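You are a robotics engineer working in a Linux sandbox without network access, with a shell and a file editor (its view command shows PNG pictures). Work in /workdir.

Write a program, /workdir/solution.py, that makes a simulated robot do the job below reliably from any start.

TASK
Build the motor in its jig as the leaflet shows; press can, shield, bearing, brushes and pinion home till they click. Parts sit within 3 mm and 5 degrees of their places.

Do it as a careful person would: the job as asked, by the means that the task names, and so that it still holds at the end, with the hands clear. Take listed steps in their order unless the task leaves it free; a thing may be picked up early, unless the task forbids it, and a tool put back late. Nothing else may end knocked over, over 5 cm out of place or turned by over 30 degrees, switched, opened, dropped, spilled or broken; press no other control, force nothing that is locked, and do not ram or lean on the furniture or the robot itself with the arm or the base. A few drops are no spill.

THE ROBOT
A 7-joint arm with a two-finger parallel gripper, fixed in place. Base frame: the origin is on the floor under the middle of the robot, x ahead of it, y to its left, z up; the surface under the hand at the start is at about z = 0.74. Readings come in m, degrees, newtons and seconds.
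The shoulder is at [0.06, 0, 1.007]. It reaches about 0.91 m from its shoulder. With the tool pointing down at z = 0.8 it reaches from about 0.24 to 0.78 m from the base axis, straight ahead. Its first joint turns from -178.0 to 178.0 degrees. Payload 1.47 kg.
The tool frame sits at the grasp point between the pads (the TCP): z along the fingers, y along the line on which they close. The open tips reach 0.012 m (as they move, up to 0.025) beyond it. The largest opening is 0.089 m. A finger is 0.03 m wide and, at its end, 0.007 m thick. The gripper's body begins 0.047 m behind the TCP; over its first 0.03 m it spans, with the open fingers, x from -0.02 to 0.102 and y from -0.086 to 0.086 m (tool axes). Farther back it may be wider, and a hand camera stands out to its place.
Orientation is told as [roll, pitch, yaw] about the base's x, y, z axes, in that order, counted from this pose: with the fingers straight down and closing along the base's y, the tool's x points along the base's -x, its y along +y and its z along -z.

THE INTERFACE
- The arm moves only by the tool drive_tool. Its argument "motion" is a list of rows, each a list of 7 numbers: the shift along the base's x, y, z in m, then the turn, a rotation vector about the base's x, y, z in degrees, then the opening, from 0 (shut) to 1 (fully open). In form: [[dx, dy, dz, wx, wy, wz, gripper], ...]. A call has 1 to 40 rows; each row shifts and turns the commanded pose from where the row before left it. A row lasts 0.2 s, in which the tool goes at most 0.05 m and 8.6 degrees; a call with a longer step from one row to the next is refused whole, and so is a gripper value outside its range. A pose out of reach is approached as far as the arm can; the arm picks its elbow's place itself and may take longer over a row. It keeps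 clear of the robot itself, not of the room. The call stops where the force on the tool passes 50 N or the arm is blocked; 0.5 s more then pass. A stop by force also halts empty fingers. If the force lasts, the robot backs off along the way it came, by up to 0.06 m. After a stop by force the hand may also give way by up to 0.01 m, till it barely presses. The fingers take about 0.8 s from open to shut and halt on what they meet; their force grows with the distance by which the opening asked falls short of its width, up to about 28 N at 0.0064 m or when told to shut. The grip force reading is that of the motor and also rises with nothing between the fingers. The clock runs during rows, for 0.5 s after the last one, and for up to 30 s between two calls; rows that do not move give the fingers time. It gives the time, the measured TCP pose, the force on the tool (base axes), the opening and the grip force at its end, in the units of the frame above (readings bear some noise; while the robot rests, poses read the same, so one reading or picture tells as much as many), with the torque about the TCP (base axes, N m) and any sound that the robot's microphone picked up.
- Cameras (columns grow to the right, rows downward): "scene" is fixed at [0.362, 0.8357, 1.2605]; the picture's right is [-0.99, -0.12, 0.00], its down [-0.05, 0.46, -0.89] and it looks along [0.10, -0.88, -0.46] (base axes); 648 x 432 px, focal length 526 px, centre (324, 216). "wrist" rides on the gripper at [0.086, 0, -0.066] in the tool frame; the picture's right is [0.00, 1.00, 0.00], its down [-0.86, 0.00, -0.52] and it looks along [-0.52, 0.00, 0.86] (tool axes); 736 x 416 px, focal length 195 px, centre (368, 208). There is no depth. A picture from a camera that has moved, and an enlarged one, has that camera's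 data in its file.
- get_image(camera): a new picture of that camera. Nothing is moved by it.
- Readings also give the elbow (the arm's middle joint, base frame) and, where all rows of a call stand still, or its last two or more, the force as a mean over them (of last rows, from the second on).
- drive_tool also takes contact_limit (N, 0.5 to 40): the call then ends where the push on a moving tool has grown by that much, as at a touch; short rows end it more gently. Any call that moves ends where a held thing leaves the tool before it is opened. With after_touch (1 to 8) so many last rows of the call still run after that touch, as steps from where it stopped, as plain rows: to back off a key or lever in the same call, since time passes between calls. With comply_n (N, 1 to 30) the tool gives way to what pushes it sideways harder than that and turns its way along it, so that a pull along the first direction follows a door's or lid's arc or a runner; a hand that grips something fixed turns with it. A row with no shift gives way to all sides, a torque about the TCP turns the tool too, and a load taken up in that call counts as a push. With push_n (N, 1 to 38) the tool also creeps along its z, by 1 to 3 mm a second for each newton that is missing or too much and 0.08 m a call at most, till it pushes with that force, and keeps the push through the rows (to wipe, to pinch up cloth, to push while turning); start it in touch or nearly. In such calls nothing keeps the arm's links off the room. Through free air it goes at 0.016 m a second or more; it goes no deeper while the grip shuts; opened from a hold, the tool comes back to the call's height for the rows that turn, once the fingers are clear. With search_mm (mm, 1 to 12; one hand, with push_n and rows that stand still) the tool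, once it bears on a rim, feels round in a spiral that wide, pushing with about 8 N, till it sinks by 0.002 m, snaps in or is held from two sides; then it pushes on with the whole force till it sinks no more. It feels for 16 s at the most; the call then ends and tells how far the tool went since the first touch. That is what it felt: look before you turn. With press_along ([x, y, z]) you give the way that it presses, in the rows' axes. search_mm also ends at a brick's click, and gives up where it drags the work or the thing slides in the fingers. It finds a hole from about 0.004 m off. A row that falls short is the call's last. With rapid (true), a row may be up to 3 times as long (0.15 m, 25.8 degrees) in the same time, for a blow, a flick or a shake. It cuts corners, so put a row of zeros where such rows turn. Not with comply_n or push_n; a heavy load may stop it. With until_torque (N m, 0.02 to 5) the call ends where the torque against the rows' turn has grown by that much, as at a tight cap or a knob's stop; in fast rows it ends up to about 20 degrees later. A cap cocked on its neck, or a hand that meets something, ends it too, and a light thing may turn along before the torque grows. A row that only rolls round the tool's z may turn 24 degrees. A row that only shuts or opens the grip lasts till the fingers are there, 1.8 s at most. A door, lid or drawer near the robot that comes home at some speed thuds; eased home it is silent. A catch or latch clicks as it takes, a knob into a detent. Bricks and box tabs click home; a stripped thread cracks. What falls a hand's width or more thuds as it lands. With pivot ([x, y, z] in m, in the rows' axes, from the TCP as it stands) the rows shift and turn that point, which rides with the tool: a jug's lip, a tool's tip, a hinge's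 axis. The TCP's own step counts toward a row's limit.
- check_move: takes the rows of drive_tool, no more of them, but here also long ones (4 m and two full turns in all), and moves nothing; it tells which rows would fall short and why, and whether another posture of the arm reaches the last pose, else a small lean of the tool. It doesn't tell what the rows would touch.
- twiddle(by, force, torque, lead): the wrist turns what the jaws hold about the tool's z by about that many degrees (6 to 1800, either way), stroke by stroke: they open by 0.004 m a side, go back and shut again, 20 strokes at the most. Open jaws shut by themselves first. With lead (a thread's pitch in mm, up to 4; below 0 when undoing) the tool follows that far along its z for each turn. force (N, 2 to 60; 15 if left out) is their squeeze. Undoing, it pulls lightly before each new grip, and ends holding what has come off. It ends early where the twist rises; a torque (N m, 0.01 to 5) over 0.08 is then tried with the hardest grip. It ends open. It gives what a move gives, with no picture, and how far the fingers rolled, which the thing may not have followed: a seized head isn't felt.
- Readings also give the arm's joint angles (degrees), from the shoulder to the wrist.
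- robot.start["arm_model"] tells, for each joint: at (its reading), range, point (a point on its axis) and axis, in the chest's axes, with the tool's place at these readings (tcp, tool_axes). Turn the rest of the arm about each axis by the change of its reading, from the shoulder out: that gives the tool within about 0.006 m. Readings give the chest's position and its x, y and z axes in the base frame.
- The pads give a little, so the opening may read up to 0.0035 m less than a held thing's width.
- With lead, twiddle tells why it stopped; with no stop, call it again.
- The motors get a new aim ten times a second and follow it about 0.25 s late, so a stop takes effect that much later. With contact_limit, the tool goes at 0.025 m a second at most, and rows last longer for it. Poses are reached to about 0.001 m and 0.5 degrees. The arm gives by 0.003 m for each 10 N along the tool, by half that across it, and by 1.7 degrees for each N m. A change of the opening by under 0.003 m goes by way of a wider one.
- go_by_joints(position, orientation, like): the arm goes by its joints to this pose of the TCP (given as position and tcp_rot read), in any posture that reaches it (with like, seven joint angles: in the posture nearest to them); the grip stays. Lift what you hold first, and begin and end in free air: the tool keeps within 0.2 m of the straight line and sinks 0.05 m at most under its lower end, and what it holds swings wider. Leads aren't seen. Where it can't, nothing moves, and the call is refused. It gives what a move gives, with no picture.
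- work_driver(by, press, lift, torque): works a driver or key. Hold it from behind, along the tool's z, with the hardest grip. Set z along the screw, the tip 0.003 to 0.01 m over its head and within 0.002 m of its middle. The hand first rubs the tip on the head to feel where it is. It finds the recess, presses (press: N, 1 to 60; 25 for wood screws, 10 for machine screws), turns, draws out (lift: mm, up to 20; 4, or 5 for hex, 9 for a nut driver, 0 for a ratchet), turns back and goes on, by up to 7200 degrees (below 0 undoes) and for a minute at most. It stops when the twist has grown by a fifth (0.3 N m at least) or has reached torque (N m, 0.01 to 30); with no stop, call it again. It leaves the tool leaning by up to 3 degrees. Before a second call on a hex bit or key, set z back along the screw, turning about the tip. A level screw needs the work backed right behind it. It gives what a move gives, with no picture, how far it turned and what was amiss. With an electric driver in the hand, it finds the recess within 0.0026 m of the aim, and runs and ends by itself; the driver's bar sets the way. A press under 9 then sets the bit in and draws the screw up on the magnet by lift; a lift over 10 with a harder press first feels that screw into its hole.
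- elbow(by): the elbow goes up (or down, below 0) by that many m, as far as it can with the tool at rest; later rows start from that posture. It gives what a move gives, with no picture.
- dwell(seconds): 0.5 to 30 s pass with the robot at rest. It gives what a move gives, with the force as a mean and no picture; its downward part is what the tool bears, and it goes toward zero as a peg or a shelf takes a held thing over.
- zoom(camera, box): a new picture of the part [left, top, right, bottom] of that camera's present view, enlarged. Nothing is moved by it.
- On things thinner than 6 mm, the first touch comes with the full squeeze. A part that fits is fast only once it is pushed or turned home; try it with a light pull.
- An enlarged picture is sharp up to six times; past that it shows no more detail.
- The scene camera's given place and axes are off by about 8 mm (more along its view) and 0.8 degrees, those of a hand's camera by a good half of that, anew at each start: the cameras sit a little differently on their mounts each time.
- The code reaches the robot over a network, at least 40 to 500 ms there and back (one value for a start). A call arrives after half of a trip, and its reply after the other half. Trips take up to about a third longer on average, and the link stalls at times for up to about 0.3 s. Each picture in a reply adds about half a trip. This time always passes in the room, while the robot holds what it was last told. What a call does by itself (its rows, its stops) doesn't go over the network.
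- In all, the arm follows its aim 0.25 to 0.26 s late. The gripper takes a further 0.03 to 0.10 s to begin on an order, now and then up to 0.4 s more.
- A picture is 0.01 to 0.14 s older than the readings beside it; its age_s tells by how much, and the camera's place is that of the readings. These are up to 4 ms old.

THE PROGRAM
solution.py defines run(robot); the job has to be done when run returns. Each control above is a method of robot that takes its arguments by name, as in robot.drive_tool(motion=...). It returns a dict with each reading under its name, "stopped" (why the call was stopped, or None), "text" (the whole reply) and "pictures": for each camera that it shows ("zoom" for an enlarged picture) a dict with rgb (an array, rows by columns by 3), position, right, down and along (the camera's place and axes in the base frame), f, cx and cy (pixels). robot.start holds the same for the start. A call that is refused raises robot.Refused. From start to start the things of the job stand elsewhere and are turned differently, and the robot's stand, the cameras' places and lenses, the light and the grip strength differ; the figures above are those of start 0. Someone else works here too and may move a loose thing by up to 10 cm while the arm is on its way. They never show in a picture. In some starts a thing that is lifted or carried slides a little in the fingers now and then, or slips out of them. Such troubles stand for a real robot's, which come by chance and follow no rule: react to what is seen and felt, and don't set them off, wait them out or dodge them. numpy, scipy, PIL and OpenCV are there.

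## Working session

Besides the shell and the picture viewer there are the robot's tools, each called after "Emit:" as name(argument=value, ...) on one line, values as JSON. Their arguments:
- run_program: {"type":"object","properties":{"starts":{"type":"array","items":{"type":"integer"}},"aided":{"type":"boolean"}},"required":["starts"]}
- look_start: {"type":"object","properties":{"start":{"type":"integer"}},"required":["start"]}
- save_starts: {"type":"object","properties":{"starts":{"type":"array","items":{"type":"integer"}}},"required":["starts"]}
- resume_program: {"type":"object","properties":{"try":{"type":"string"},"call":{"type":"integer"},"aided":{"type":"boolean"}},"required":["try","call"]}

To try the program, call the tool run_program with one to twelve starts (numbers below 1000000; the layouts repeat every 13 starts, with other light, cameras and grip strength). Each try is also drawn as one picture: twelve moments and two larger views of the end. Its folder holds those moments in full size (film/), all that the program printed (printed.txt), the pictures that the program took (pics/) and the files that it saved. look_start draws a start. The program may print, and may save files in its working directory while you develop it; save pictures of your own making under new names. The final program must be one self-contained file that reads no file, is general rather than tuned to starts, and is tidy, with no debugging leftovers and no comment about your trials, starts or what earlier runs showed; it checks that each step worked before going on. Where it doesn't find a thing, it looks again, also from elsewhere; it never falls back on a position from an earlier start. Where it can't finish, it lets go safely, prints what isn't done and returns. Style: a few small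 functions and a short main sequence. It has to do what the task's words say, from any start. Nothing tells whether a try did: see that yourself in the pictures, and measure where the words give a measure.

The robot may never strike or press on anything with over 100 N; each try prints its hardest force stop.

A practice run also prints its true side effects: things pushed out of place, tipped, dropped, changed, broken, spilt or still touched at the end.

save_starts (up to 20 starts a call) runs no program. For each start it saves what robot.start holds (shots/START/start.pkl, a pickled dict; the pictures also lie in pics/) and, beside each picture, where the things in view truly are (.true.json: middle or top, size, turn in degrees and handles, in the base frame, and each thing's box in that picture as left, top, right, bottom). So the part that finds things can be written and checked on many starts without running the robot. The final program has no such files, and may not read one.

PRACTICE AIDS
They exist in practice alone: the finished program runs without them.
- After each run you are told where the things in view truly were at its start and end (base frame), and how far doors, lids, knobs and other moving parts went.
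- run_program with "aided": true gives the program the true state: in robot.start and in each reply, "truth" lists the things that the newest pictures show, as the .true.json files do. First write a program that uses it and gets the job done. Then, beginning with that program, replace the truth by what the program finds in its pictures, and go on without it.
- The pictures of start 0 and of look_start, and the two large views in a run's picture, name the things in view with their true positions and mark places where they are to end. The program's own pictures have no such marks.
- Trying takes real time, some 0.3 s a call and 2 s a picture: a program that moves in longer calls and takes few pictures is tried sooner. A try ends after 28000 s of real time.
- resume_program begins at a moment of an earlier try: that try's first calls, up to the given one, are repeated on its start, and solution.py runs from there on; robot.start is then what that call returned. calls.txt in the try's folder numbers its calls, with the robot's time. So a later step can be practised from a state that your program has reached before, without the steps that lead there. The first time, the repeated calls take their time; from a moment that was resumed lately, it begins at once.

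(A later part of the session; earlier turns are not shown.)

```bash
cd /workdir; cat src/1_geom.py src/2_vision.py
```

```text
"""Builds the DC motor in its jig, in the order of the leaflet.

Lengths are in mm, angles in degrees, poses are 4 x 4 matrices. Parts are found by
fitting the edges of their models to pictures from the hand's camera.
"""
import itertools
import re

import cv2
import numpy as np
from numpy.linalg import inv, norm
from scipy.optimize import least_squares
from scipy.spatial.transform import Rotation


class Trouble(Exception):
    """A step did not work."""


# ---------------------------------------------------------------- poses

DOWN = np.diag([-1.0, 1.0, -1.0, 1.0])


def shift(x=0.0, y=0.0, z=0.0):
    pose = np.eye(4)
    pose[:3, 3] = x, y, z
    return pose


def turn(x=0.0, y=0.0, z=0.0):
    pose = np.eye(4)
    pose[:3, :3] = cv2.Rodrigues(np.radians([x, y, z]))[0]
    return pose


def nudge(step):
    return shift(*step[:3]) @ turn(*step[3:])


def carry(pose, points):
    return np.asarray(points, float) @ pose[:3, :3].T + pose[:3, 3]


def gap(start, end):
    """The shift and the rotation vector, in base axes, from one pose to another."""
    rotation = Rotation.from_matrix(end[:3, :3] @ start[:3, :3].T)
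    return np.r_[end[:3, 3] - start[:3, 3], rotation.as_rotvec(degrees=True)]


def heading(vector):
    return np.degrees(np.arctan2(vector[1], vector[0]))


def lean(pose):
    return np.degrees(np.arccos(np.clip(pose[2, 2], -1, 1)))


# ---------------------------------------------------------------- models

def arc(radius, z, start=0, end=360, x=0, y=0):
    count = int(np.radians(end - start) * radius) + 2
    angle = np.radians(np.linspace(start, end, count + 1))
    return np.c_[x + radius * np.cos(angle), y + radius * np.sin(angle), np.full(count + 1, z)]


def line(a, b):
    count = int(norm(np.subtract(b, a))) + 1
    return a + np.linspace(0.06, 0.94, count + 1)[:, None] * np.subtract(b, a)


def frame(*corners):
    return [line(a, b) for a, b in zip(corners, corners[1:] + corners[:1])]


def square(half, z):
    return frame((half, half, z), (-half, half, z), (-half, -half, z), (half, -half, z))


def window(x, z, half_x, half_z, y):
    return frame((x - half_x, y, z - half_z), (x + half_x, y, z - half_z),
                 (x + half_x, y, z + half_z), (x - half_x, y, z + half_z))


def around(count, edges, first=0):
    return [carry(turn(z=first + 360 * k / count), edge) for k in range(count) for edge in edges]


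def block_distance(points, half_x, half_y, corner, low, high):
    """Signed distance from an upright block with rounded corners."""
    x = np.abs(points[..., 0]) - half_x + corner
    y = np.abs(points[..., 1]) - half_y + corner
    side = np.hypot(x.clip(0), y.clip(0)) + np.maximum(x, y).clip(None, 0) - corner
    end = np.maximum(low - points[..., 2], points[..., 2] - high)
    return np.hypot(side.clip(0), end.clip(0)) + np.maximum(side, end).clip(None, 0)


def rod(radius, low, high):
    return radius, radius, radius, low, high


class Shape:
    """A thing's visible edges and its bulk, about its own z axis.

    rings: (radius, z) of round edges; rods: (radius, low, high) of round walls;
    fillets: rounded edges, as the points on their axis and the step from there to their crest;
    hull: blocks that enclose it; hollow: blocks cut out of the hull;
    period: the turn after which it looks much the same, or 0 if it is round.
    """

    def __init__(self, hull, hollow=(), rings=(), rods=(), edges=(), fillets=(), period=0):
        self.hull, self.hollow, self.rods, self.fillets, self.period = hull, hollow, rods, fillets, period
        self.edges = [arc(*ring) for ring in rings] + list(edges)
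        self.height = max(block[4] for block in hull)
        self.radius = max(np.hypot(x - c, y - c) + c for x, y, c, _, _ in hull)
        self.size, reach = max(2 * self.radius, self.height), self.radius + 4
        grid = np.mgrid[-reach:reach:4, -reach:reach:4, -3:self.height + 4:4].reshape(3, -1).T
        grid = grid[np.abs(self.distance(grid) - 2.1) < 2]
        slope = np.stack([self.distance(grid + step) - self.distance(grid) for step in np.eye(3) / 100])
        self.skin = grid - (100 * slope * self.distance(grid)).T

    def distance(self, points):
        return np.min([block_distance(points, *block) for block in self.hull], axis=0)

    def contains(self, points):
        inside = self.distance(points) < -0.25
        for block in self.hollow:
            inside &= block_distance(points, *block) > 0.25
        return inside

    def outline(self, eye):
        """Points on the edges that may show from eye, and the edges' directions."""
        edges = list(self.edges)
        for radius, low, high in self.rods:
            spread = np.degrees(np.arccos(min(1, radius / norm(eye[:2]))))
            wall = line((radius, 0, low), (radius, 0, high))
            edges += [carry(turn(z=heading(eye) + side * spread), wall) for side in (1, -1)]
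        for axis, crest in self.fillets:
            rim = np.cross(axis[-1] - axis[0], eye - axis[0])
            rim *= np.sign(rim @ crest) * norm(crest) / norm(rim)
            edges.append(axis + (rim if rim @ crest > 0.6 * crest @ crest else crest))
        points = np.vstack([(edge[1:] + edge[:-1]) / 2 for edge in edges])
        ways = np.vstack([np.diff(edge, axis=0) for edge in edges])
        stride = len(points) // 450 + 1
        return points[::stride], (ways / norm(ways, axis=1)[:, None])[::stride]


def jig_shape():
    guide = [line((r, -16, z), (r, 16, z)) for r, z in ((28.5, 20.2), (30.2, 28), (35, 28))]
    guide += [line((30.2, y, 28), (35, y, 28)) for y in (-16, 16)]
    screw = [arc(4.4, 10.5, x=39, y=y) for y in (-53, 53)]
    plate = frame((46.9, 61, 7.7), (-46.9, 61, 7.7), (-46.9, -61, 7.7), (46.9, -61, 7.7))
    return Shape([(47, 61, 0, 0, 8), (35, 35, 0, 0, 20), (35, 16, 0, 0, 28), (16, 35, 0, 0, 28)],
                 hollow=[(28.5, 28.5, 0, 20, 29), (30.2, 30.2, 0, 26, 29)],
                 edges=around(4, guide) + around(2, screw) + plate + square(35.1, 20.2), period=180)


def cap_shape():
    side = [line((27.8, -20, 33.6), (27.8, 20, 33.6)), arc(8, 33.6, 0, 90, 19.8, 19.8)]
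    slot = window(0, 22.1, 4, 4, 27.9) + window(0, 22.1, 4.8, 4.8, 28)
    terminals = window(-8, 21.4, 4.3, 4.7, -28.1) + window(8, 21.4, 4.3, 4.7, -28.1)
    return Shape([(28, 28, 8, 0, 33.8), rod(25.2, 0, 38.6), rod(24, 0, 40)],
                 hollow=[rod(21.6, 33.9, 41), rod(10.7, 12, 41), rod(11.6, 33, 41)],
                 rings=[(25.2, 33.7), (25.2, 38.6), (23.9, 39.9), (21.7, 39.7), (21.5, 33.9),
                        (11.85, 33.9), (10.65, 32.6)],
                 edges=around(4, side) + around(2, slot, 90) + around(2, terminals), period=90)


def armature_shape():
    return Shape([rod(4, 0, 116), rod(10, 13, 31), rod(11, 33, 88.5), rod(16, 37, 85),
                  rod(18.6, 42, 82), rod(3, 116, 130)],
                 rings=[(3.2, 0), (10, 13.2), (10, 30.3), (18.5, 42), (18.5, 82), (17.1, 82),
                        (6, 89.7), (4, 89.9), (4, 115.2), (3, 129.4)],
                 rods=[(4, 1, 12), (10, 14, 30), (18.6, 42, 82), (4, 91, 115), (3, 117, 129)])


def brush_shape():
    edges = square(3.5, 18) + square(3.5, 24.1) + square(3.2, 31)
    edges += around(4, [line((3.45, 3.45, 18), (3.35, 3.35, 30.5))])
    c, k, low, top = 5.65, 1.27, 1.8, 16.2
    axes = [line((c, c, low), (c, c, top)), line((c, -c, low), (c, c, low)),
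            line((c, -c, top), (c, c, top))]
    fillets = list(zip(around(4, axes), around(4, [(k, k, 0), (k, 0, -k), (k, 0, k)])))
    return Shape([(7.5, 7.5, 1.6, 1, 17), (6.5, 6.5, 1, 0, 18), (3.5, 3.5, 0.5, 0, 31)], edges=edges,
                 fillets=fillets, period=90)


def can_shape():
    magnet = [arc(25.3, 52.1, -70, 70), arc(19.6, 49.4, -70, 70)]
    for angle in (-70, 70):
        ends = [line((25.3, 0, 52.1), (22.3, 0, 52.1)), line((22.3, 0, 52.1), (19.6, 0, 49.4)),
                line((19.6, 0, 49.4), (19.6, 0, 25))]
        magnet += around(1, ends, angle)
    label = [arc(28.5, z, -126, -54) for z in (16, 43)]
    label += [carry(turn(z=angle), line((28.5, 0, 16), (28.5, 0, 43))) for angle in (-126, -54)]
    return Shape([rod(28.4, 0, 60)],
                 hollow=[rod(26.1, 51, 61), rod(19.6, -1, 61), (8, 26, 0, -1, 61)],
                 rings=[(28.3, 60), (26.15, 60), (28.4, 0)], rods=[(28.4, 1, 59)],
                 edges=around(2, magnet) + label, period=180)


def shield_shape():
    rib = [line((16.2, y, 17.2), (24.4, y, 13.4)) for y in (-1.5, 1.5)]
    return Shape([rod(25.5, 0, 6), rod(28.4, 5.2, 12.2), rod(27.8, 6, 13), rod(15.8, 6, 19)],
                 hollow=[rod(7.8, -1, 20), rod(11.2, 13, 20), rod(12, 18.2, 20)],
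                 rings=[(28.5, 5.2), (28.5, 12.1), (27.7, 12.9), (15.9, 12.9), (15.3, 19),
                        (12.05, 19), (11.2, 18), (7.8, 13)],
                 rods=[(28.5, 5.5, 12)], edges=around(4, rib, 45), period=90)


def pinion_shape():
    tooth = [line((6.9, side * 1.1, 15.2), (9.3, side * 0.3, 15)) for side in (1, -1)]
    return Shape([rod(9.4, 0, 15), rod(6.4, 0, 16)], hollow=[rod(3.1, -1, 17), rod(3.9, 15.2, 17)],
                 rings=[(6.42, 16), (3.9, 16), (3.13, 15.1)], edges=around(12, tooth), period=30)


SHAPES = {
    "jig": jig_shape(),
    "stand": Shape([(36.5, 36.5, 4, 0, 32.3)], hollow=[rod(10.7, 0, 33)], rings=[(11.1, 32.2)],
                   edges=square(36.3, 32.1), period=90),
    "cap": cap_shape(),
    "armature": armature_shape(),
    "brush": brush_shape(),
    "can": can_shape(),
    "spacer": Shape([rod(7, 0, 9.5)], hollow=[rod(4.2, -1, 10), rod(4.8, 8.8, 10)],
                    rings=[(6.97, 9.1), (6.6, 9.5), (4.85, 9.5), (4.18, 8.7), (6.9, 0.2)],
                    rods=[(7, 0.5, 9)]),
    "shield": shield_shape(),
    "bearing": Shape([rod(11, 0, 11)], hollow=[rod(4.15, -1, 12)],
                     rings=[(10.75, 10.95), (9.52, 11), (5.95, 11), (4.3, 10.9), (10.9, 0.2)],
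                     rods=[(11, 0.5, 10.5)]),
    "pinion": pinion_shape(),
}


class Thing:
    """A named shape at a pose."""

    def __init__(self, name, pose):
        self.name, self.shape, self.pose = name, SHAPES[name], pose

    def at(self, pose):
        return Thing(self.name, pose)

    @property
    def middle(self):
        return carry(self.pose, (0, 0, self.shape.height / 2))

    @property
    def skin(self):
        return carry(self.pose, self.shape.skin)

    def moved(self, step, axes):
        """The thing after a step along and about these axes."""
        return self.at(axes @ nudge(step) @ inv(axes) @ self.pose)

    def spun(self, angles):
        """The thing turned about the upright through its middle by each of the angles."""
        return [self.moved((0, 0, 0, 0, 0, angle), shift(*self.middle)) for angle in angles]


def fingertip(width):
    """How far the tips reach beyond the TCP at this opening."""
    return np.sqrt(55 ** 2 - (width / 2 - 9) ** 2) - 29.6


def hand_boxes(width):
    """The hand as boxes (low corner, high corner) in the tool frame, the fingers first."""
    tip, half = fingertip(width), width / 2
    finger = [((-15, half, tip - 38), (15, half + 7, tip)),
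              ((-8, half + 7, tip - 38), (8, half + 13, tip - 6)),
              ((-14, half, tip - 56), (14, half + 28, tip - 38)),
              ((-14, half, -105), (14, min(half + 56, 87), tip - 56))]
    boxes = np.array(finger, float)
    mirrored = np.sort(boxes * (1, -1, 1), axis=1)
    body = [((-25, -50, -95), (25, 50, -54)), ((-38, -50, -160), (38, 50, -95)),
            ((-40, -40, -290), (40, 40, -160)), ((-57, -17, -135), (-25, 17, -74)),
            ((76, -20, -100), (110, 20, -50)), ((38, -8, -135), (80, 8, -88))]
    return np.vstack([boxes, mirrored, body])


# ---------------------------------------------------------------- vision

ON_BENCH = (50, 50, 0.3, 0.2, 0.2, 30)
STRAIN = 0.004
RAY = np.cumsum(np.linspace(0.6, 3.6, 56))


def pick_pixels(image, pixels, interpolation=cv2.INTER_LINEAR):
    pixels = pixels.astype(np.float32)
    return cv2.remap(image, pixels[..., 0], pixels[..., 1], interpolation,
                     borderMode=cv2.BORDER_REPLICATE)


def edge_field(image):
    """At each pixel a vector at twice the angle of the edge's normal, of length 0 to 1."""
    dx, dy = (cv2.Sobel(image, cv2.CV_32F, *order, scale=0.125) for order in ((1, 0), (0, 1)))
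    field = np.dstack([(dx * dx - dy * dy).sum(2), 2 * (dx * dy).sum(2)])
    field = cv2.GaussianBlur(field, (0, 0), 0.7)
    size = np.sqrt(norm(field, axis=2, keepdims=True)) + 1e-3
    return field / (size * (size + 2 + 2 * np.median(size)))


def doubled(normals):
    return np.c_[normals[:, 0] ** 2 - normals[:, 1] ** 2, 2 * normals[:, 0] * normals[:, 1]]


def stencil(pixels, values, size):
    """A small picture that holds the values at the pixels."""
    kernel = np.zeros((size[1], size[0], values.shape[1]), np.float32)
    column, row = np.round(pixels).astype(int).T
    np.add.at(kernel, (row, column), values / len(values))
    return kernel


class View:
    """A picture from the hand's camera, with the camera's pose and the hand's."""

    def __init__(self, picture, mount, tool, width):
        self.rgb, self.f = picture["rgb"], picture["f"]
        self.centre = np.array([picture["cx"], picture["cy"]]) - 0.5
        self.size = np.array(self.rgb.shape[1::-1])
        self.given = shift(*1000 * np.array(picture["position"]))
        axes = np.array([picture["right"], picture["down"], picture["along"]]).T
        self.given[:3, :3] = Rotation.from_matrix(axes).as_matrix()
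        self.pose, self.tool, self.width = self.given @ mount, tool, width
        self.tone = 16 * np.sqrt(self.rgb.astype(np.float32) + 4)
        self.smooth = cv2.GaussianBlur(self.tone, (0, 0), 0.8)
        self.field = edge_field(self.smooth)

    def project(self, points, pose=None):
        local = carry(inv(self.pose if pose is None else pose), points)
        return self.f * local[..., :2] / local[..., 2:].clip(1) + self.centre

    def ground(self, pixels, z):
        """Where the rays through these pixels meet the level z."""
        rays = np.c_[(pixels - self.centre) / self.f, np.ones(len(pixels))] @ self.pose[:3, :3].T
        return self.pose[:3, 3] + rays * ((z - self.pose[2, 3]) / rays[:, 2:].clip(None, -0.05))

    def clear_of_fingers(self, points):
        eye, local = carry(inv(self.tool), self.pose[:3, 3]), carry(inv(self.tool), points)
        boxes = hand_boxes(self.width)[:8, :, None] + np.array([-0.6, 0.6])[:, None, None]
        cuts = (boxes - eye) / (local - eye + 1e-9)
        enter, leave = cuts.min(1).max(2), cuts.max(1).min(2)
        return ~((enter < leave) & (enter < 1) & (leave > 0)).any(0)

    def shows(self, points, blockers=()):
        """Which points are in the picture and hidden by no finger and none of the blockers."""
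        pixels = self.project(points)
        seen = ((pixels > 4) & (pixels < self.size - 5)).all(1) & self.clear_of_fingers(points)
        ways = self.pose[:3, 3] - points
        ways /= norm(ways, axis=1)[:, None]
        for thing in blockers:
            aside = norm(np.cross(thing.middle - points, ways), axis=1)
            near = seen & (aside < np.hypot(thing.shape.radius, thing.shape.height / 2))
            rays = points[near, None] + RAY[:, None] * ways[near, None]
            seen[near] = ~thing.shape.contains(carry(inv(thing.pose), rays)).any(1)
        return seen

    def edges(self, thing, blockers=()):
        """The thing's visible edge points, in its own frame, and their normals in the picture."""
        points, ways = thing.shape.outline(carry(inv(thing.pose), self.pose[:3, 3]))
        along = self.project(carry(thing.pose, points + ways)) - self.project(carry(thing.pose, points))
        normals = along[:, ::-1] * (-1, 1) / (norm(along, axis=1)[:, None] + 1e-9)
        seen = self.shows(carry(thing.pose, points), [thing, *blockers])
        return points[seen], normals[seen]

    def support(self, thing, blockers=()):
        """How well the picture bears out each visible edge point, from -1 to 1."""
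        points, normals = self.edges(thing, blockers)
        if len(points) == 0:
            return np.zeros(0)
        found = pick_pixels(self.field, self.project(carry(thing.pose, points))[None])[0]
        return (found * doubled(normals)).sum(1)

    def silhouette(self, things):
        mask = np.zeros(self.rgb.shape[:2], np.uint8)
        for thing in things:
            pixels = self.project(thing.skin).clip(-5000, 5000).astype(np.int32)
            cv2.fillConvexPoly(mask, cv2.convexHull(pixels), 1)
        return mask

    def nearest_edges(self, pixels, normals, reach):
        """The distance along each normal to the likeliest edge, and its weight."""
        steps = np.arange(-reach - 1.5, reach + 1.6, 0.5)
        track = pixels[:, None] + steps[:, None] * normals[:, None]
        along = 1.5 * normals[:, None, ::-1] * (-1, 1)
        profile = sum(pick_pixels(self.smooth, track + k * along, cv2.INTER_CUBIC) for k in (-1, 0, 1))
        slope = norm(profile[:, 2:] - profile[:, :-2], axis=2) / 3
        before, peak, after, steps = slope[:, :-2], slope[:, 1:-1], slope[:, 2:], steps[2:-2]
        weight = (peak >= before) * (peak > after) * (peak > 2) * peak / (peak + 8)
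        best = np.arange(len(pixels)), (weight * np.exp(-(steps / reach) ** 2)).argmax(1)
        bend = np.minimum(before - 2 * peak + after, -1e-6)[best]
        return steps[best[1]] + ((before - after)[best] / bend / 4).clip(-0.5, 0.5), weight[best]

    def colours(self, points):
        return pick_pixels(self.rgb, self.project(points)[None])[0].astype(float)


def flow(view, points, thing, axes):
    """How the points' pixels change with each of the thing's six steps in these axes."""
    base = view.project(carry(thing.pose, points))
    return base, np.stack([(view.project(carry(thing.moved(step, axes).pose, points)) - base) * 100
                           for step in np.eye(6) / 100], axis=-1)


def refine(guess, step, views, axes, slack, blockers, reaches):
    """Improve a step that takes a guess onto the edges in the views."""
    stiffness = np.diag(slack ** -2)
    if not guess.shape.period:
        axis = guess.pose[:3, 2] @ axes[:3, :3]
        stiffness[3:, 3:] += 100 * np.outer(axis, axis)
    seen = [view.edges(guess.moved(step, axes), blockers) for view in views]
    for reach in reaches:
        rows = [np.zeros((0, 8))]
        for view, (points, normals) in zip(views, seen):
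            if len(points) > 10:
                pixels, change = flow(view, points, guess.moved(step, axes), axes)
                miss, weight = view.nearest_edges(pixels, normals, reach)
                rows.append(np.c_[np.einsum("ni,nij->nj", normals, change), miss,
                                  weight * 30 / len(points)])
        rows, more = np.vstack(rows), np.zeros(6)
        slopes, miss = rows[:, :6], rows[:, 6]
        for _ in range(5):
            weight = rows[:, 7] / (1 + ((miss - slopes @ more) / max(0.6, reach / 3)) ** 2)
            more = np.linalg.solve(slopes.T @ (slopes * weight[:, None]) + stiffness,
                                   slopes.T @ (weight * miss) - stiffness @ step)
        step = step + more
    return step


def score(thing, views, blockers=()):
    support = np.concatenate([view.support(thing, blockers) for view in views])
    return support.sum() / max(len(support), 25)


def slide(guesses, view, axes, slack, reach, blockers):
    """For each guess the shift, up to reach mm, at which its edges suit best; the best come first."""
    pixel = view.f / norm(guesses[0].middle - view.pose[:3, 3])
    scale = min(1.0, 110 / (pixel * guesses[0].shape.size))
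    span = int(reach * pixel * scale) + 1
    small = cv2.resize(view.smooth, None, fx=scale, fy=scale, interpolation=cv2.INTER_AREA)
    field = cv2.copyMakeBorder(cv2.GaussianBlur(edge_field(small), (0, 0), 0.7),
                               *[span + 2] * 4, cv2.BORDER_CONSTANT)
    offsets = np.mgrid[-span:span + 1, -span:span + 1].T.reshape(-1, 2) / scale
    ranked = []
    for guess in guesses:
        points, normals = view.edges(guess, blockers)
        if len(points) < 15:
            continue
        pixels, change = flow(view, points, guess, axes)
        pixels = (pixels + 0.5) * scale + span + 1.5
        low, high = pixels.min(0).astype(int), pixels.max(0).astype(int) + 2
        patch = field[low[1] - span:high[1] + span, low[0] - span:high[0] + span]
        fits = cv2.matchTemplate(patch, stencil(pixels - low, doubled(normals), high - low), cv2.TM_CCORR)
        strains = offsets @ np.linalg.pinv(change.mean(0)[:, :3] * slack[:3]).T
        fits = fits.ravel() - STRAIN * (strains ** 2).sum(1)
        ranked.append((fits.max(), guess, np.r_[strains[fits.argmax()] * slack[:3], 0, 0, 0]))
    return [entry[1:] for entry in sorted(ranked, key=lambda entry: -entry[0])]


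def locate(guesses, views, slack=ON_BENCH, reach=12, blockers=(), axes=None):
    """The thing near one of the guesses that suits the views best, and its score.

    slack is the thing's likely leeway along and about the axes, by default upright ones.
    """
    axes, slack = shift(*guesses[0].middle) if axes is None else axes, np.array(slack, float)
    starts = slide(guesses, views[0], axes, slack, reach, blockers)[:3]
    results = [(0.0, guesses[0], 0.0)]
    for guess, step in starts + [(guesses[0], np.zeros(6))] * (len(guesses) == 1):
        for reaches in (7, 5, 4), (4, 3, 2, 1.5):
            step = refine(guess, step, views, axes, slack, blockers, reaches)
        thing = guess.moved(step, axes)
        fit = score(thing, views, blockers)
        results.append((fit - STRAIN * ((step / slack) ** 2).sum(), thing, fit))
    return max(results, key=lambda result: result[0])[1:]
```

```bash
cd /workdir; cat src/3_arm.py src/4_survey.py
```

```text
# ---------------------------------------------------------------- arm

FULL_WIDTH = 88.7
JOINT_LOW = np.array([-150, -100, -1, 18, -130, -85, -160])
JOINT_HIGH = np.array([150, 105, 1, 174, 130, 165, 160])


class Chain:
    """The arm's kinematics, with the elbow straight above the line from shoulder to wrist."""

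    def __init__(self, start):
        model, chest = start["arm_model"], shift(*1000 * np.array(start["chest position"]))
        chest[:3, :3] = np.array(start["chest axes"]).T
        self.rest = np.array(model["at"])
        self.points = carry(chest, 1000 * np.array(model["point"]))
        self.axes = np.array(model["axis"]) @ chest[:3, :3].T
        tool = shift(*1000 * np.array(model["tcp"]))
        tool[:3, :3] = np.array(model["tool_axes"]).T
        self.tool = chest @ tool

    def forward(self, joints):
        """The tool's pose, and a point on each joint's axis and its direction."""
        link, points, axes = np.eye(4), [], []
        for point, axis, angle in zip(self.points, self.axes, joints - self.rest):
            points.append(link[:3, :3] @ point + link[:3, 3])
            axes.append(link[:3, :3] @ axis)
            joint = turn(*axis * angle)
            joint[:3, 3] = point - joint[:3, :3] @ point
            link = link @ joint
        return link @ self.tool, np.array(points), np.array(axes)

    def solve(self, pose, loosely=False):
        """Joint angles for a tool pose, or None where it is out of easy reach."""
        wrist = carry(pose, (0, 0, -250))
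        joints = np.array([heading(wrist - self.points[0]), 25, 0, 95, 0, 60, 0.0])
        twist = self.forward(joints)[0][:3, :3].T @ pose[:3, :3]
        joints[6] = heading((twist[0, 0] + twist[1, 1], twist[1, 0] - twist[0, 1]))
        for _ in range(25):
            tool, points, axes = self.forward(joints)
            miss = gap(tool, pose) * (1, 1, 1, 5, 5, 5)
            if norm(miss) < 0.5:
                joints[6] = (joints[6] + 180) % 360 - 180
                return joints if loosely or ((JOINT_LOW < joints) & (joints < JOINT_HIGH)).all() else None
            slopes = np.r_[np.radians(np.cross(axes, tool[:3, 3] - points)).T, 5 * axes.T]
            slopes[:, 2] = 0
            step = slopes.T @ np.linalg.solve(slopes @ slopes.T + 0.02 * np.eye(6), miss)
            joints += step * min(1, 25 / np.abs(step).max())
        return None


class Arm:
    """Moves the hand, and looks through its camera."""

    def __init__(self, robot):
        self.robot, self.reading = robot, robot.start
        self.chain = Chain(robot.start)
        self.opening, self.clicked = 1.0, False
        self.mount = np.eye(4)
        self.lens = View(robot.start["pictures"]["wrist"], self.mount, self.tool, self.width)
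        self.camera = inv(self.tool) @ self.lens.given

    @property
    def tool(self):
        pose = shift(*1000 * np.array(self.reading["position"]))
        pose[:3, :3] = Rotation.from_euler("xyz", self.reading["tcp_rot"], degrees=True).as_matrix()
        return pose @ DOWN

    @property
    def width(self):
        return 1000 * self.reading["width"]

    def call(self, control, **arguments):
        try:
            self.reading = getattr(self.robot, control)(**arguments)
        except self.robot.Refused as refusal:
            raise Trouble(f"the robot refused a move: {refusal}")
        for sound in re.findall("snap|click|pop", str(self.reading.get("heard"))):
            self.clicked = sound != "pop"
        return self.reading["stopped"]

    def rows(self, steps, **options):
        """Run steps of (mm, degrees); returns why they were stopped, or None."""
        motion = [[*map(float, step[:3] / 1000), *map(float, step[3:]), self.opening] for step in steps]
        for first in range(0, len(motion), 40):
            stopped = self.call("drive_tool", motion=motion[first:first + 40], **options)
            if stopped:
                return stopped
        return None

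    def drive(self, *poses, pace=30, rest=2, **options):
        """Go through tool poses in straight lines, by pace mm a row at most."""
        steps = []
        for start, end in zip((self.tool, *poses), poses):
            way = gap(start, end)
            count = int(max(norm(way[:3]) / pace, norm(way[3:]) / 7)) + 1
            steps += [way / count] * count
        return self.rows(steps + [np.zeros(6)] * rest, **options)

    def settle(self, goal):
        """Make up what a move fell short by."""
        for _ in range(3):
            if norm(gap(self.tool, goal) * (1, 1, 1, 0.7, 0.7, 0.7)) < 0.7:
                return
            if self.drive(goal):
                break
        if norm(gap(self.tool, goal)) > 2.5:
            raise Trouble("the hand did not get to its place")

    def rise(self, height):
        """Lift the hand straight up till its tips are at this height."""
        tips = carry(self.tool, (0, 0, 25))
        if tips[2] < height:
            self.drive(shift(z=height - tips[2]) @ self.tool, rest=0)

    def swing(self, goal):
        """Go to a tool pose by the joints; both ends must be in free air."""
        joints = None if goal is None else self.chain.solve(goal)
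        if joints is None:
            raise Trouble("a pose is out of reach")
        angles = Rotation.from_matrix((goal @ DOWN)[:3, :3]).as_euler("xyz", degrees=True)
        return self.call("go_by_joints", position=(goal[:3, 3] / 1000).tolist(),
                         orientation=angles.tolist(), like=joints.tolist())

    def grip(self, width):
        self.opening = float(np.clip(width / FULL_WIDTH, 0, 1))
        self.rows([np.zeros(6)] * 2)

    def zoom(self, low, high):
        """An enlarged picture of this part of the camera's view."""
        half = np.maximum((high - low) / 2, self.lens.size / 12)
        half = np.minimum(half, self.lens.size / 2)
        middle = np.clip((low + high) / 2, half, self.lens.size - half)
        box = np.round([*(middle - half), *(middle + half)]).astype(int).tolist()
        picture = self.robot.zoom(camera="wrist", box=box)["pictures"]["zoom"]
        return View(picture, self.mount, self.tool, self.width)

    def look(self, points, margin):
        """A picture of these points with margin mm round them."""
        camera = self.tool @ self.camera @ self.mount
        pixels = self.lens.project(points, camera)
        spare = margin * self.lens.f / carry(inv(camera), points)[:, 2:].clip(30)
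        return self.zoom((pixels - spare).min(0), (pixels + spare).max(0))

    def aimed(self, point, distance, azimuth, slant, off_axis=0):
        """The tool pose whose camera sees a point from this azimuth and slant off the upright."""
        sight = turn(z=azimuth) @ turn(y=slant)
        camera = shift(*point) @ sight @ shift(z=distance) @ turn(y=off_axis) @ turn(x=180) @ turn(z=90)
        return camera @ inv(self.camera)


# ---------------------------------------------------------------- survey

KIT = {"cap": 1, "armature": 1, "brush": 2, "can": 1, "spacer": 1, "shield": 1, "bearing": 1,
       "pinion": 1, "stand": 1}
HUES = {"red": (-12, 11), "brass": (11, 64), "blue": (200, 255)}
TINTS = {"brush": "red", "armature": "brass", "spacer": "brass", "pinion": "brass", "stand": "blue"}
WORK_AREA = (560, 200, 740)


def usual_tilt(name):
    return 90 if name in ("armature", "brush") else 0


def least_fit(name):
    return 0.25 if name == "armature" else 0.4


def swell(mask, size):
    return cv2.dilate(mask, np.ones((size, size), np.uint8))


def opened(mask, size):
    return cv2.morphologyEx(mask, cv2.MORPH_OPEN, np.ones((size, size), np.uint8))


def tinted(view, tint):
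    hsv = cv2.cvtColor(view.rgb.astype(np.float32) / 255, cv2.COLOR_RGB2HSV)
    first, last = HUES[tint]
    return ((hsv[..., 0] - first) % 360 < last - first) & (hsv[..., 1] > 0.42) & (hsv[..., 2] > 0.1)


def clutter(view):
    """Where an overview shows something other than the bare mat."""
    tone = np.log(cv2.GaussianBlur(view.rgb.astype(np.float32), (0, 0), 0.9) + 12)
    steep = cv2.morphologyEx(tone, cv2.MORPH_GRADIENT, np.ones((4, 4), np.uint8)).max(2) > 0.24
    areas = cv2.connectedComponents(opened(1 - steep.astype(np.uint8), 7), connectivity=4)[1]
    return (areas != np.bincount(areas.ravel())[1:].argmax() + 1).astype(np.uint8)


def set_down(thing, point):
    """The thing, turned as it is, with its middle over a point and its foot at that height."""
    return thing.at(shift(*np.subtract(point, (*thing.middle[:2], thing.skin[:, 2].min()))) @ thing.pose)


def resting(name, point, tilt):
    """Guesses at how a thing with this tilt rests at a point."""
    thing = set_down(Thing(name, turn(y=tilt)), point)
    step = min(10, 330 / thing.shape.size)
    return thing.spun(np.arange(0, 360 if tilt == 90 else max(thing.shape.period, 1), step))


def find_jig(view):
    """The jig, with its x axis away from the robot, and the score of that fit."""
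    radius = np.hypot(*np.mgrid[-45:46, -45:46]) * (view.pose[2, 3] - WORK_AREA[2] - 28) / view.f
    band = np.exp(-((radius - 33) / 6) ** 2).astype(np.float32)
    guides = cv2.filter2D(tinted(view, "brass").astype(np.float32), -1, band)
    x, y, _ = view.ground(np.array([cv2.minMaxLoc(guides)[3]]), WORK_AREA[2] + 28)[0]
    guesses = Thing("jig", shift(x, y, WORK_AREA[2])).spun(heading((x, y)) + np.arange(-88, 90, 4))
    return locate(guesses, [view], (30, 30, 10, 0.5, 0.5, 30), reach=35)


def fit_mount(views, jigs):
    """The camera's offset on its mount and the jig's pose that agree best with all views."""
    corners = np.vstack(around(4, [[(45, 55, 8), (32, 0, 28)]]))
    seen = [view.project(carry(jig.pose, corners)) for view, jig in zip(views, jigs)]

    def jig_pose(x):
        return shift(*x[6:9]) @ turn(z=x[9])

    def misses(x):
        pixels = [view.project(carry(jig_pose(x), corners), view.given @ nudge(x[:6])) for view in views]
        return np.r_[np.ravel(np.subtract(pixels, seen)), x[:3] / 10, x[3:6]]

    start = np.r_[np.zeros(6), jigs[0].pose[:3, 3], heading(jigs[0].pose[:, 0])]
    best = least_squares(misses, start, loss="soft_l1")
    return nudge(best.x[:6]), jig_pose(best.x), np.median(np.abs(best.fun))


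def overview(arm, point):
    """A wide picture from high over a point, with the fingers left out."""
    poses = (arm.aimed(point, 390, 0, slant, 18) for slant in range(0, -65, -8))
    arm.rise(point[2] + 230)
    arm.swing(next((pose for pose in poses if arm.chain.solve(pose) is not None), None))
    arm.drive(arm.tool)
    return arm.zoom(np.array([155, 0]), np.array([581, 241]))


def calibrate(arm):
    """Find the jig, and look at it from all round to learn how the camera sits."""
    for aside in 0, 120, -120, 240:
        jig, fit = find_jig(overview(arm, np.add(WORK_AREA, (0, aside, 0))))
        if fit < 0.4:
            continue
        views, jigs, bearing = [], [], heading(jig.middle)
        for azimuth, slant, side in ((-135, 31, 0), (-70, 52, 0), (0, 20, 100), (0, 20, -100),
                                     (70, 8, 0), (135, 42, 0)):
            point = jig.middle + turn(z=bearing)[:3, :3] @ (0, side, 6)
            pose = arm.aimed(point, 205, bearing + azimuth, slant, 6)
            if arm.chain.solve(pose) is not None:
                arm.swing(pose)
                arm.drive(pose)
                view = arm.look(jig.middle[None], 70)
                seen, fit = locate([jig], [view], (30, 30, 30, 3, 3, 5), reach=20)
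                views, jigs = views + [view] * int(fit > 0.3), jigs + [seen] * int(fit > 0.3)
        if len(views) >= 4:
            mount, pose, miss = fit_mount(views, jigs)
            if miss < 1:
                arm.mount = mount
                return jig.at(pose)
    raise Trouble("the jig was not found")


class Bench:
    """What is known to be where: the jig with what is built in it, loose things, the leaflet."""

    def __init__(self, arm, jig):
        self.arm, self.jig, self.level = arm, jig, jig.pose[2, 3]
        self.built, self.loose, self.walls = [jig], [], np.zeros((0, 3))
        self.held, self.origin, self.lost, self.upset = None, None, [], set()
        self.spots = [carry(jig.pose, (x, y, 0))
                      for x, y in ((-130, -170), (130, -170), (130, 170), (-130, 170))]
        self.spots += [carry(jig.pose, (x, y, 0))
                       for x, y in ((0, 0), (0, 380), (-200, 0), (200, 0), (0, -380))]

    def others(self, *things):
        return [other for other in self.built + self.loose if other not in things]

    def spare(self, name):
        """How many of these parts are not yet built in."""
        return KIT[name] - sum(thing.name == name for thing in self.built)

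    def note(self, thing):
        """Add a loose thing, in place of the one that was seen longest ago."""
        kin = [other for other in self.loose if other.name == thing.name]
        stale = kin[:max(0, len(kin) + 1 - self.spare(thing.name))]
        self.loose = [other for other in self.loose if other not in stale] + [thing]

    def lose(self, thing):
        """Take a thing off the map; the next search begins where it was."""
        self.loose = [other for other in self.loose if other is not thing]
        self.lost = [thing]

    def missing(self, known):
        return [name for name in KIT if sum(thing.name == name for thing in known) < self.spare(name)]

    def identify(self, region, names):
        """Enlarge a region of points on a floor and tell which of the named things rests there."""
        view, middle = self.arm.look(region, 30), (region.min(0) + region.max(0)) / 2
        extent = np.ptp(region, axis=0).max()
        tints = {tint: tinted(view, tint) for tint in HUES}
        best, best_rank = None, 0
        for name, tilt in itertools.product(names, (0, 90, 180)):
            size = SHAPES[name].size
            if tilt != usual_tilt(name) and name not in self.upset:
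                continue
            if size > 1.8 * extent or (name in TINTS and tints[TINTS[name]].sum() < 150):
                continue
            guesses = resting(name, middle, tilt)
            thing, fit = locate(guesses, [view], reach=max(10, extent / 2), blockers=self.others())
            mask = view.silhouette([thing]) > 0
            shares = {tint: where[mask].sum() / (mask.sum() + 1) for tint, where in tints.items()}
            tint = max(shares, key=shares.get) if max(shares.values()) > 0.08 else None
            rank = fit * min(1, size / extent) ** 0.7 * (tint == TINTS.get(name)) * (fit > least_fit(name))
            debug("  id", name, tilt, round(fit, 2), tint, round(rank, 2), round(extent))
            if rank > best_rank:
                best, best_rank = thing, rank
        keep(view, [best] if best else [], "id")
        return best

    def survey(self, point):
        """Bring the map up to date round a point; returns the loose things that were seen."""
        view = overview(self.arm, (*point[:2], self.level))
        mask, seen = clutter(view), []
        for thing in list(self.loose):
            if view.shows(thing.skin, self.others(thing)).mean() > 0.7:
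                self.loose.remove(thing)
                if swell(mask, 3)[view.silhouette([thing]) > 0].mean() > 0.93 or self.still_there(thing):
                    self.loose.append(thing)
                    seen.append(thing)
        mask[swell(view.silhouette(self.others()), 11) > 0] = 0
        self.map_walls(view, mask)
        while (region := self.next_patch(view, mask)) is not None:
            thing = self.identify(region, self.missing(seen))
            if thing:
                self.note(thing)
                seen.append(thing)
                mask[swell(view.silhouette([thing]), 11) > 0] = 0
        keep(view, self.others(), "survey")
        return seen

    def survey_jig(self):
        """From an overview, look on the jig for what is not on the map; returns what was seen."""
        for floor in 20, 8:
            region = carry(self.jig.pose, [(-40, -40, floor), (40, 40, floor)])
            if thing := self.identify(region, self.missing(self.loose)):
                self.note(thing)
                return [thing]
        return []

    def still_there(self, thing):
        view = self.arm.look(thing.skin, 12)
        return locate([thing], [view], reach=3, blockers=self.others(thing))[1] > least_fit(thing.name)

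    def map_walls(self, view, mask):
        """Take big patches beyond the jig, such as the leaflet, out of the mask as steep slopes."""
        big = opened(mask, 75)
        mask[swell(big, 25) > 0] = 0
        rows, columns = 6 * np.array(np.nonzero(big[::6, ::6]))
        points = view.ground(np.c_[columns, rows], self.level)
        depth = cv2.distanceTransform(big, cv2.DIST_L2, 3)[rows, columns]
        points[:, 2] += (5 + 2 * depth * (view.pose[2, 3] - self.level) / view.f).clip(0, 270)
        self.walls = points[carry(inv(self.jig.pose), points)[:, 0] > 80]

    def next_patch(self, view, mask):
        """The points on the bench under the largest whole patch in the mask that is not yet tried."""
        while True:
            _, labels, boxes, _ = cv2.connectedComponentsWithStats(opened((mask == 1).astype(np.uint8), 7))
            if len(boxes) == 1:
                return None
            label = boxes[1:, 4].argmax() + 1
            mask[labels == label] = 2
            corner, size = boxes[label, :2], boxes[label, 2:4]
            if corner.min() > 0 and (corner + size < view.size).all() and size.max() > 9:
                region = view.ground(np.argwhere(labels == label)[:, ::-1], self.level + 8)
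                return region - (0, 0, 8)
```

```bash
cd /workdir; cat src/5_plan.py src/6_steps.py
```

```text
# ---------------------------------------------------------------- planning

# Where on its axis a part is pinched, and how far below that the fingers reach; best first.
PINCHES = {"cap": [(22, 12.5), (26, 8)], "armature": [(66, 15.5), (66, 9)],
           "brush": [(0, 5.8), (9, 5)], "can": [(44, 14), (30, 12)], "spacer": [(5.5, 3.3)],
           "shield": [(9.3, 3.8)], "bearing": [(8.8, 2)], "pinion": [(9, 5.5)]}
WIDTHS = {"cap": 55.6, "armature": 37.2, "brush": 15, "can": 56.8, "spacer": 14, "shield": 56.9,
          "bearing": 22, "pinion": 18.8}
FLATS = {"cap": range(0, 360, 90), "brush": range(0, 360, 90), "pinion": range(15, 360, 30)}
PLAY = 12


class Room:
    """The obstacles round the hand, as points that each want a margin kept."""

    def __init__(self, bench, *left_out):
        parts = [(thing.skin, 0.4 if thing in bench.built else 3) for thing in bench.others(*left_out)]
        parts += [(bench.walls, 8)]
        self.points = np.vstack([points for points, _ in parts])
        self.margins = np.concatenate([np.full(len(points), margin) for points, margin in parts])
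        self.chain, self.eye, self.level = bench.arm.chain, bench.arm.camera[:3, 3], bench.level

    def round_hand(self, tool, width, floor=1):
        """The free space round the hand."""
        boxes = hand_boxes(width)
        middles, halves = boxes.mean(1), np.ptp(boxes, axis=1) / 2
        lowest = (carry(tool, middles)[:, 2] - halves @ np.abs(tool[2, :3])).min()
        local = carry(inv(tool), self.points)
        near = (np.abs(local - (25, 0, -130)) < (110, 110, 185)).all(1)
        outside = np.abs(local[near, None] - middles) - halves
        distance = (norm(outside.clip(0), axis=2) + outside.max(2).clip(None, 0)).min(1)
        return lowest - self.level - floor, (distance - self.margins[near]).min(initial=25)

    def round_thing(self, thing, floor=0):
        near = norm(self.points - thing.middle, axis=1) < thing.shape.size + 25
        distance = thing.shape.distance(carry(inv(thing.pose), self.points[near]))
        return thing.skin[:, 2].min() - self.level - floor, (distance - self.margins[near]).min(initial=25)

    def round_arm(self, tool):
        """The free space round the forearm and wrist; negative where the pose is out of reach."""
        joints = self.chain.solve(tool)
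        if joints is None:
            return -1
        spine = np.linspace(*self.chain.forward(joints)[1][3:5], 9)
        apart = norm(self.points[::3, None] - spine, axis=2).min()
        return min(apart, spine[:, 2].min() - self.level) - 62

    def ease(self, tool, width, way):
        """How much room a hand has that comes to a pose along a way, closes and opens; at most 12."""
        worst = 12
        for part, play in (0, 0), (0, PLAY), (0.3, PLAY), (1, PLAY):
            under, beside = self.round_hand(shift(*np.multiply(way, part)) @ tool, width + play)
            worst = min(worst, beside, under if under < 0 else 12)
            if worst < 0:
                return worst
        return min(worst, self.round_arm(tool), self.round_arm(shift(z=110) @ tool))

    def blind(self, tool, point):
        """Whether something stands between the camera and a point."""
        sight = np.linspace(carry(tool, self.eye), point, 30)[:-3]
        return norm(self.points[::2, None] - sight, axis=2).min() < 5

    def raised(self, tool, width, held):
        """The lowest pose over this one at which the hand and what it holds pass over all."""
        while min(*self.round_hand(tool, width, 58),
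                  *(self.round_thing(held.at(tool @ held.pose), 58) if held else ())) < 12:
            tool = shift(z=10) @ tool
        return tool


def grasps(thing, tilt, height, depth, width):
    """Tool poses that pinch a resting part across its axis, with the hand leaning by tilt."""
    sine, cosine = np.sin(np.radians(max(tilt, 0.1))), np.cos(np.radians(tilt))
    ahead = (min(depth * cosine / sine, (30 - depth * sine) / cosine) - depth * sine / cosine) / 2
    if abs(lean(thing.pose) - 90) < 45:
        yaws = heading(thing.pose[:, 2]) + np.array([0, 180])
    else:
        yaws = heading(thing.pose[:, 1]) + np.array(FLATS.get(thing.name, range(0, 360, 15)))
    point, tip = carry(thing.pose, (0, 0, height)), fingertip(width)
    return [shift(*point) @ turn(z=yaw) @ shift(-side * ahead, 0, -depth) @ turn(y=-side * tilt)
            @ shift(side * 15, 0, tip) @ DOWN for yaw in yaws for side in (1, -1)[:1 + (tilt > 0)]]


def twist(tool):
    """How far the hand is turned from facing straight out from the robot."""
    return abs((heading(tool[:, 0]) - heading(tool[:, 3]) + 180) % 360 - 180)


def plan(bench, thing, goals, way, tilts, left_out=()):
    """The best tool pose for taking a part and the goal it then goes to; None if there is none.

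    goals gives the part's possible poses for a hold, that is its pose in the tool's frame.
    """
    room, width, options = Room(bench, thing, *left_out), WIDTHS[thing.name], []
    for pinch, tilt in itertools.product(PINCHES[thing.name], tilts):
        takes = [(room.ease(tool, width, (0, 0, 60)), tool) for tool in grasps(thing, tilt, *pinch, width)]
        for ease, tool in sorted(takes, key=lambda take: -take[0]):
            hold = inv(tool) @ thing.pose
            for goal in goals(hold) if ease >= 0 else ():
                put = goal @ inv(hold)
                if lean(put @ DOWN) < 52 and (room_there := room.ease(put, width, way)) >= 0:
                    blind = room.blind(shift(z=35) @ tool, thing.middle)
                    if not room.blind(shift(*way) @ put, thing.at(shift(*way) @ goal).middle):
                        options.append((min(ease, 8) + min(room_there, 8) - twist(put) / 30 - 5 * blind, tool, goal))
            if len(options) > 12:
                break
        if options:
            return max(options, key=lambda option: option[0])[1:]
    return None


# ---------------------------------------------------------------- handling

UP = np.array([0.0, 0.0, 1.0])


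def travel(bench, goal):
    """Take the hand, with what it holds, over everything to a pose."""
    arm, room, held = bench.arm, Room(bench), bench.held
    ends = [room.raised(pose, arm.width, held) for pose in (arm.tool, goal)]
    first, last = arm.chain.solve(ends[0], loosely=True), arm.chain.solve(ends[1], loosely=True)
    if first is None or last is None:
        raise Trouble("a pose is out of reach")
    count = int(max(np.abs(last - first).max() / 5.5, norm(gap(*ends)[:3]) / 24)) + 2
    path = [arm.chain.forward(joints)[0] for joints in np.linspace(first, last, count)[1:-1]]
    lifts = [0, *(room.raised(pose, arm.width, held)[2, 3] - pose[2, 3] for pose in path), 0]
    path = [shift(z=max(lifts[k:k + 3])) @ pose for k, pose in enumerate(path)]
    stopped = arm.drive(ends[0], *path, ends[1], goal, pace=35)
    if stopped:
        raise Trouble(f"a move was {stopped}")


def vantages(bench, thing):
    """Free poses from which the camera sees a thing's side, with their azimuths."""
    arm, room = bench.arm, Room(bench)
    for (distance, slant, off_axis), aside in itertools.product(
            ((200, 45, 12), (260, 50, 0), (300, 58, -8)), (50, -50, 135, -135, 90, -90, 0, 155, -155)):
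        azimuth = heading(thing.middle) + aside
        tool = arm.aimed(thing.middle, distance, azimuth, slant, off_axis)
        if min(*room.round_hand(tool, arm.width, 65), room.round_arm(tool)) > 10:
            yield azimuth, tool


def confirm(bench, thing, views):
    """Bring a loose thing's pose up to date from close views, or find that it has gone."""
    found, fit = locate([thing], views, reach=5, blockers=bench.others(thing))
    keep(views[0], [found], "confirm")
    debug("confirm", thing.name, round(fit, 2), gap(thing.pose, found.pose))
    if fit < least_fit(thing.name) or norm(found.middle - thing.middle) > 4:
        bench.lose(thing)
        raise Trouble(f"the {thing.name} is no longer where it was")
    thing.pose = found.pose


def study(bench, thing):
    """Look at a cap or can from its sides till slots or label tell which way it faces."""
    views, tried, blockers = [], [], bench.others(thing)
    for azimuth, tool in vantages(bench, thing):
        if any(abs((azimuth - other + 180) % 360 - 180) < 60 for other in tried):
            continue
        travel(bench, tool)
        views, tried = [bench.arm.look(thing.skin, 15), *views], tried + [azimuth]
        confirm(bench, thing, views)
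        turns = [thing.at(thing.pose @ turn(z=angle)) for angle in (0, thing.shape.period)]
        proofs = [sum((view.support(one, blockers) - 0.35).sum() for view in views) for one in turns]
        debug("study", thing.name, round(azimuth), np.array(proofs))
        if abs(proofs[0] - proofs[1]) > 8:
            thing.pose = turns[np.argmax(proofs)].pose
            return
    raise Trouble(f"it cannot be seen which way the {thing.name} faces")


def gripping(arm, name):
    return -4.5 < arm.width - WIDTHS[name] < 2


def take(bench, thing, tool):
    """Grip a part with the tool at this pose, after a last look."""
    arm, hold = bench.arm, inv(tool) @ thing.pose
    above = shift(z=thing.skin[:, 2].max() - thing.skin[:, 2].min() + 18)
    arm.grip(WIDTHS[thing.name] + PLAY)
    travel(bench, above @ tool)
    confirm(bench, thing, [arm.look(thing.skin, 12)])
    tool = thing.pose @ inv(hold)
    arm.settle(above @ tool)
    if arm.drive(tool, pace=5, contact_limit=8):
        bench.lose(thing)
        raise Trouble(f"the fingers met something on their way to the {thing.name}")
    arm.settle(tool)
    held = thing.at(inv(arm.tool) @ thing.pose)
    held.pose[1, 3] -= held.middle[1]
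    arm.grip(0)
    debug("grip", thing.name, round(arm.width, 2), "tilt", round(lean(tool @ DOWN)), gap(tool, arm.tool))
    if not gripping(arm, thing.name):
        arm.grip(WIDTHS[thing.name] + PLAY)
        bench.lose(thing)
        raise Trouble(f"the {thing.name} is not in the fingers")
    bench.loose.remove(thing)
    bench.held, bench.origin = held, thing.pose


def sight(bench):
    """See how the held part sits in the fingers, where it may have slid; returns it as it stands."""
    arm, held = bench.arm, bench.held
    if not gripping(arm, held.name):
        raise Trouble(f"the {held.name} slipped out of the fingers")
    part = held.at(arm.tool @ held.pose)
    view, axes = arm.look(part.skin, 12), shift(*part.middle) @ turn(z=heading(arm.tool[:, 1]))
    sunk, fit = locate([part], [view], (0.4, 0.3, 4, 1.5, 0.5, 0.7), 12, bench.built, axes)
    swung, better = locate([part], [view], (0.4, 5, 5, 8, 0.5, 0.7), 12, bench.built, axes)
    debug("sight", held.name, round(fit, 2), gap(part.pose, sunk.pose), round(better, 2), gap(part.pose, swung.pose))
    part = swung if better > fit + 0.08 else sunk
    keep(view, [part], "sight")
    if max(fit, better) < 0.7 * least_fit(held.name):
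        raise Trouble(f"the {held.name} cannot be made out in the fingers")
    held.pose = inv(arm.tool) @ part.pose
    return part


def release(bench, way):
    """Open the fingers and draw them back along a way; returns the part that was held."""
    arm, part = bench.arm, bench.held.at(bench.arm.tool @ bench.held.pose)
    arm.grip(WIDTHS[part.name] + PLAY)
    bench.held = None
    back = shift(*20 * way / norm(way)) @ arm.tool
    arm.drive(back, shift(z=20) @ back, pace=15)
    return part


def put_down(bench, goal):
    """Lower the held part onto the bench till it touches, and let go."""
    arm, held = bench.arm, bench.held
    travel(bench, shift(z=25) @ goal @ inv(held.pose))
    arm.drive(shift(z=-3) @ goal @ inv(held.pose), pace=2, contact_limit=3)
    if not gripping(arm, held.name):
        raise Trouble(f"the {held.name} slipped out of the fingers")
    bench.note(release(bench, UP))


def let_go(bench):
    """Empty the hand after some trouble: put back what it holds, or note that it fell."""
    arm, held = bench.arm, bench.held
    if held and gripping(arm, held.name):
        try:
            put_down(bench, bench.origin)
        except Trouble as trouble:
            print(trouble)
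    if bench.held:
        bench.upset.add(held.name)
        bench.lose(release(bench, UP))


def free_spots(bench, thing):
    """The roomiest places on the bench near the jig."""
    spots = carry(bench.jig.pose, np.mgrid[-200:101:25, -275:276:25, 0:1].reshape(3, -1).T)
    spots = spots[np.abs(norm(spots[:, :2], axis=1) - 540) < 130]
    taken = Room(bench, thing).points[::4, :2]
    space = norm(spots[:, None, :2] - taken, axis=2).min(1).clip(None, 130)
    order = np.argsort(norm(spots - bench.jig.middle, axis=1) / 10 - space)
    chosen = []
    for spot in spots[order]:
        if len(chosen) < 3 and all(norm(spot - other) > 90 for other in chosen):
            chosen.append(spot)
    return chosen


def move_aside(bench, thing, suits=lambda thing: True):
    """Take a part to a free spot, turned in a way that suits; returns whether there was a way."""
    for spot in free_spots(bench, thing):
        poses = [one.pose for one in set_down(thing, spot).spun(range(0, 360, 30)) if suits(one)]
        if move := plan(bench, thing, lambda hold: poses, 60 * UP, (0, 15, 30, 45)):
            debug("move aside", thing.name, spot)
            take(bench, thing, move[0])
            put_down(bench, move[1])
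            return True
    return False
```

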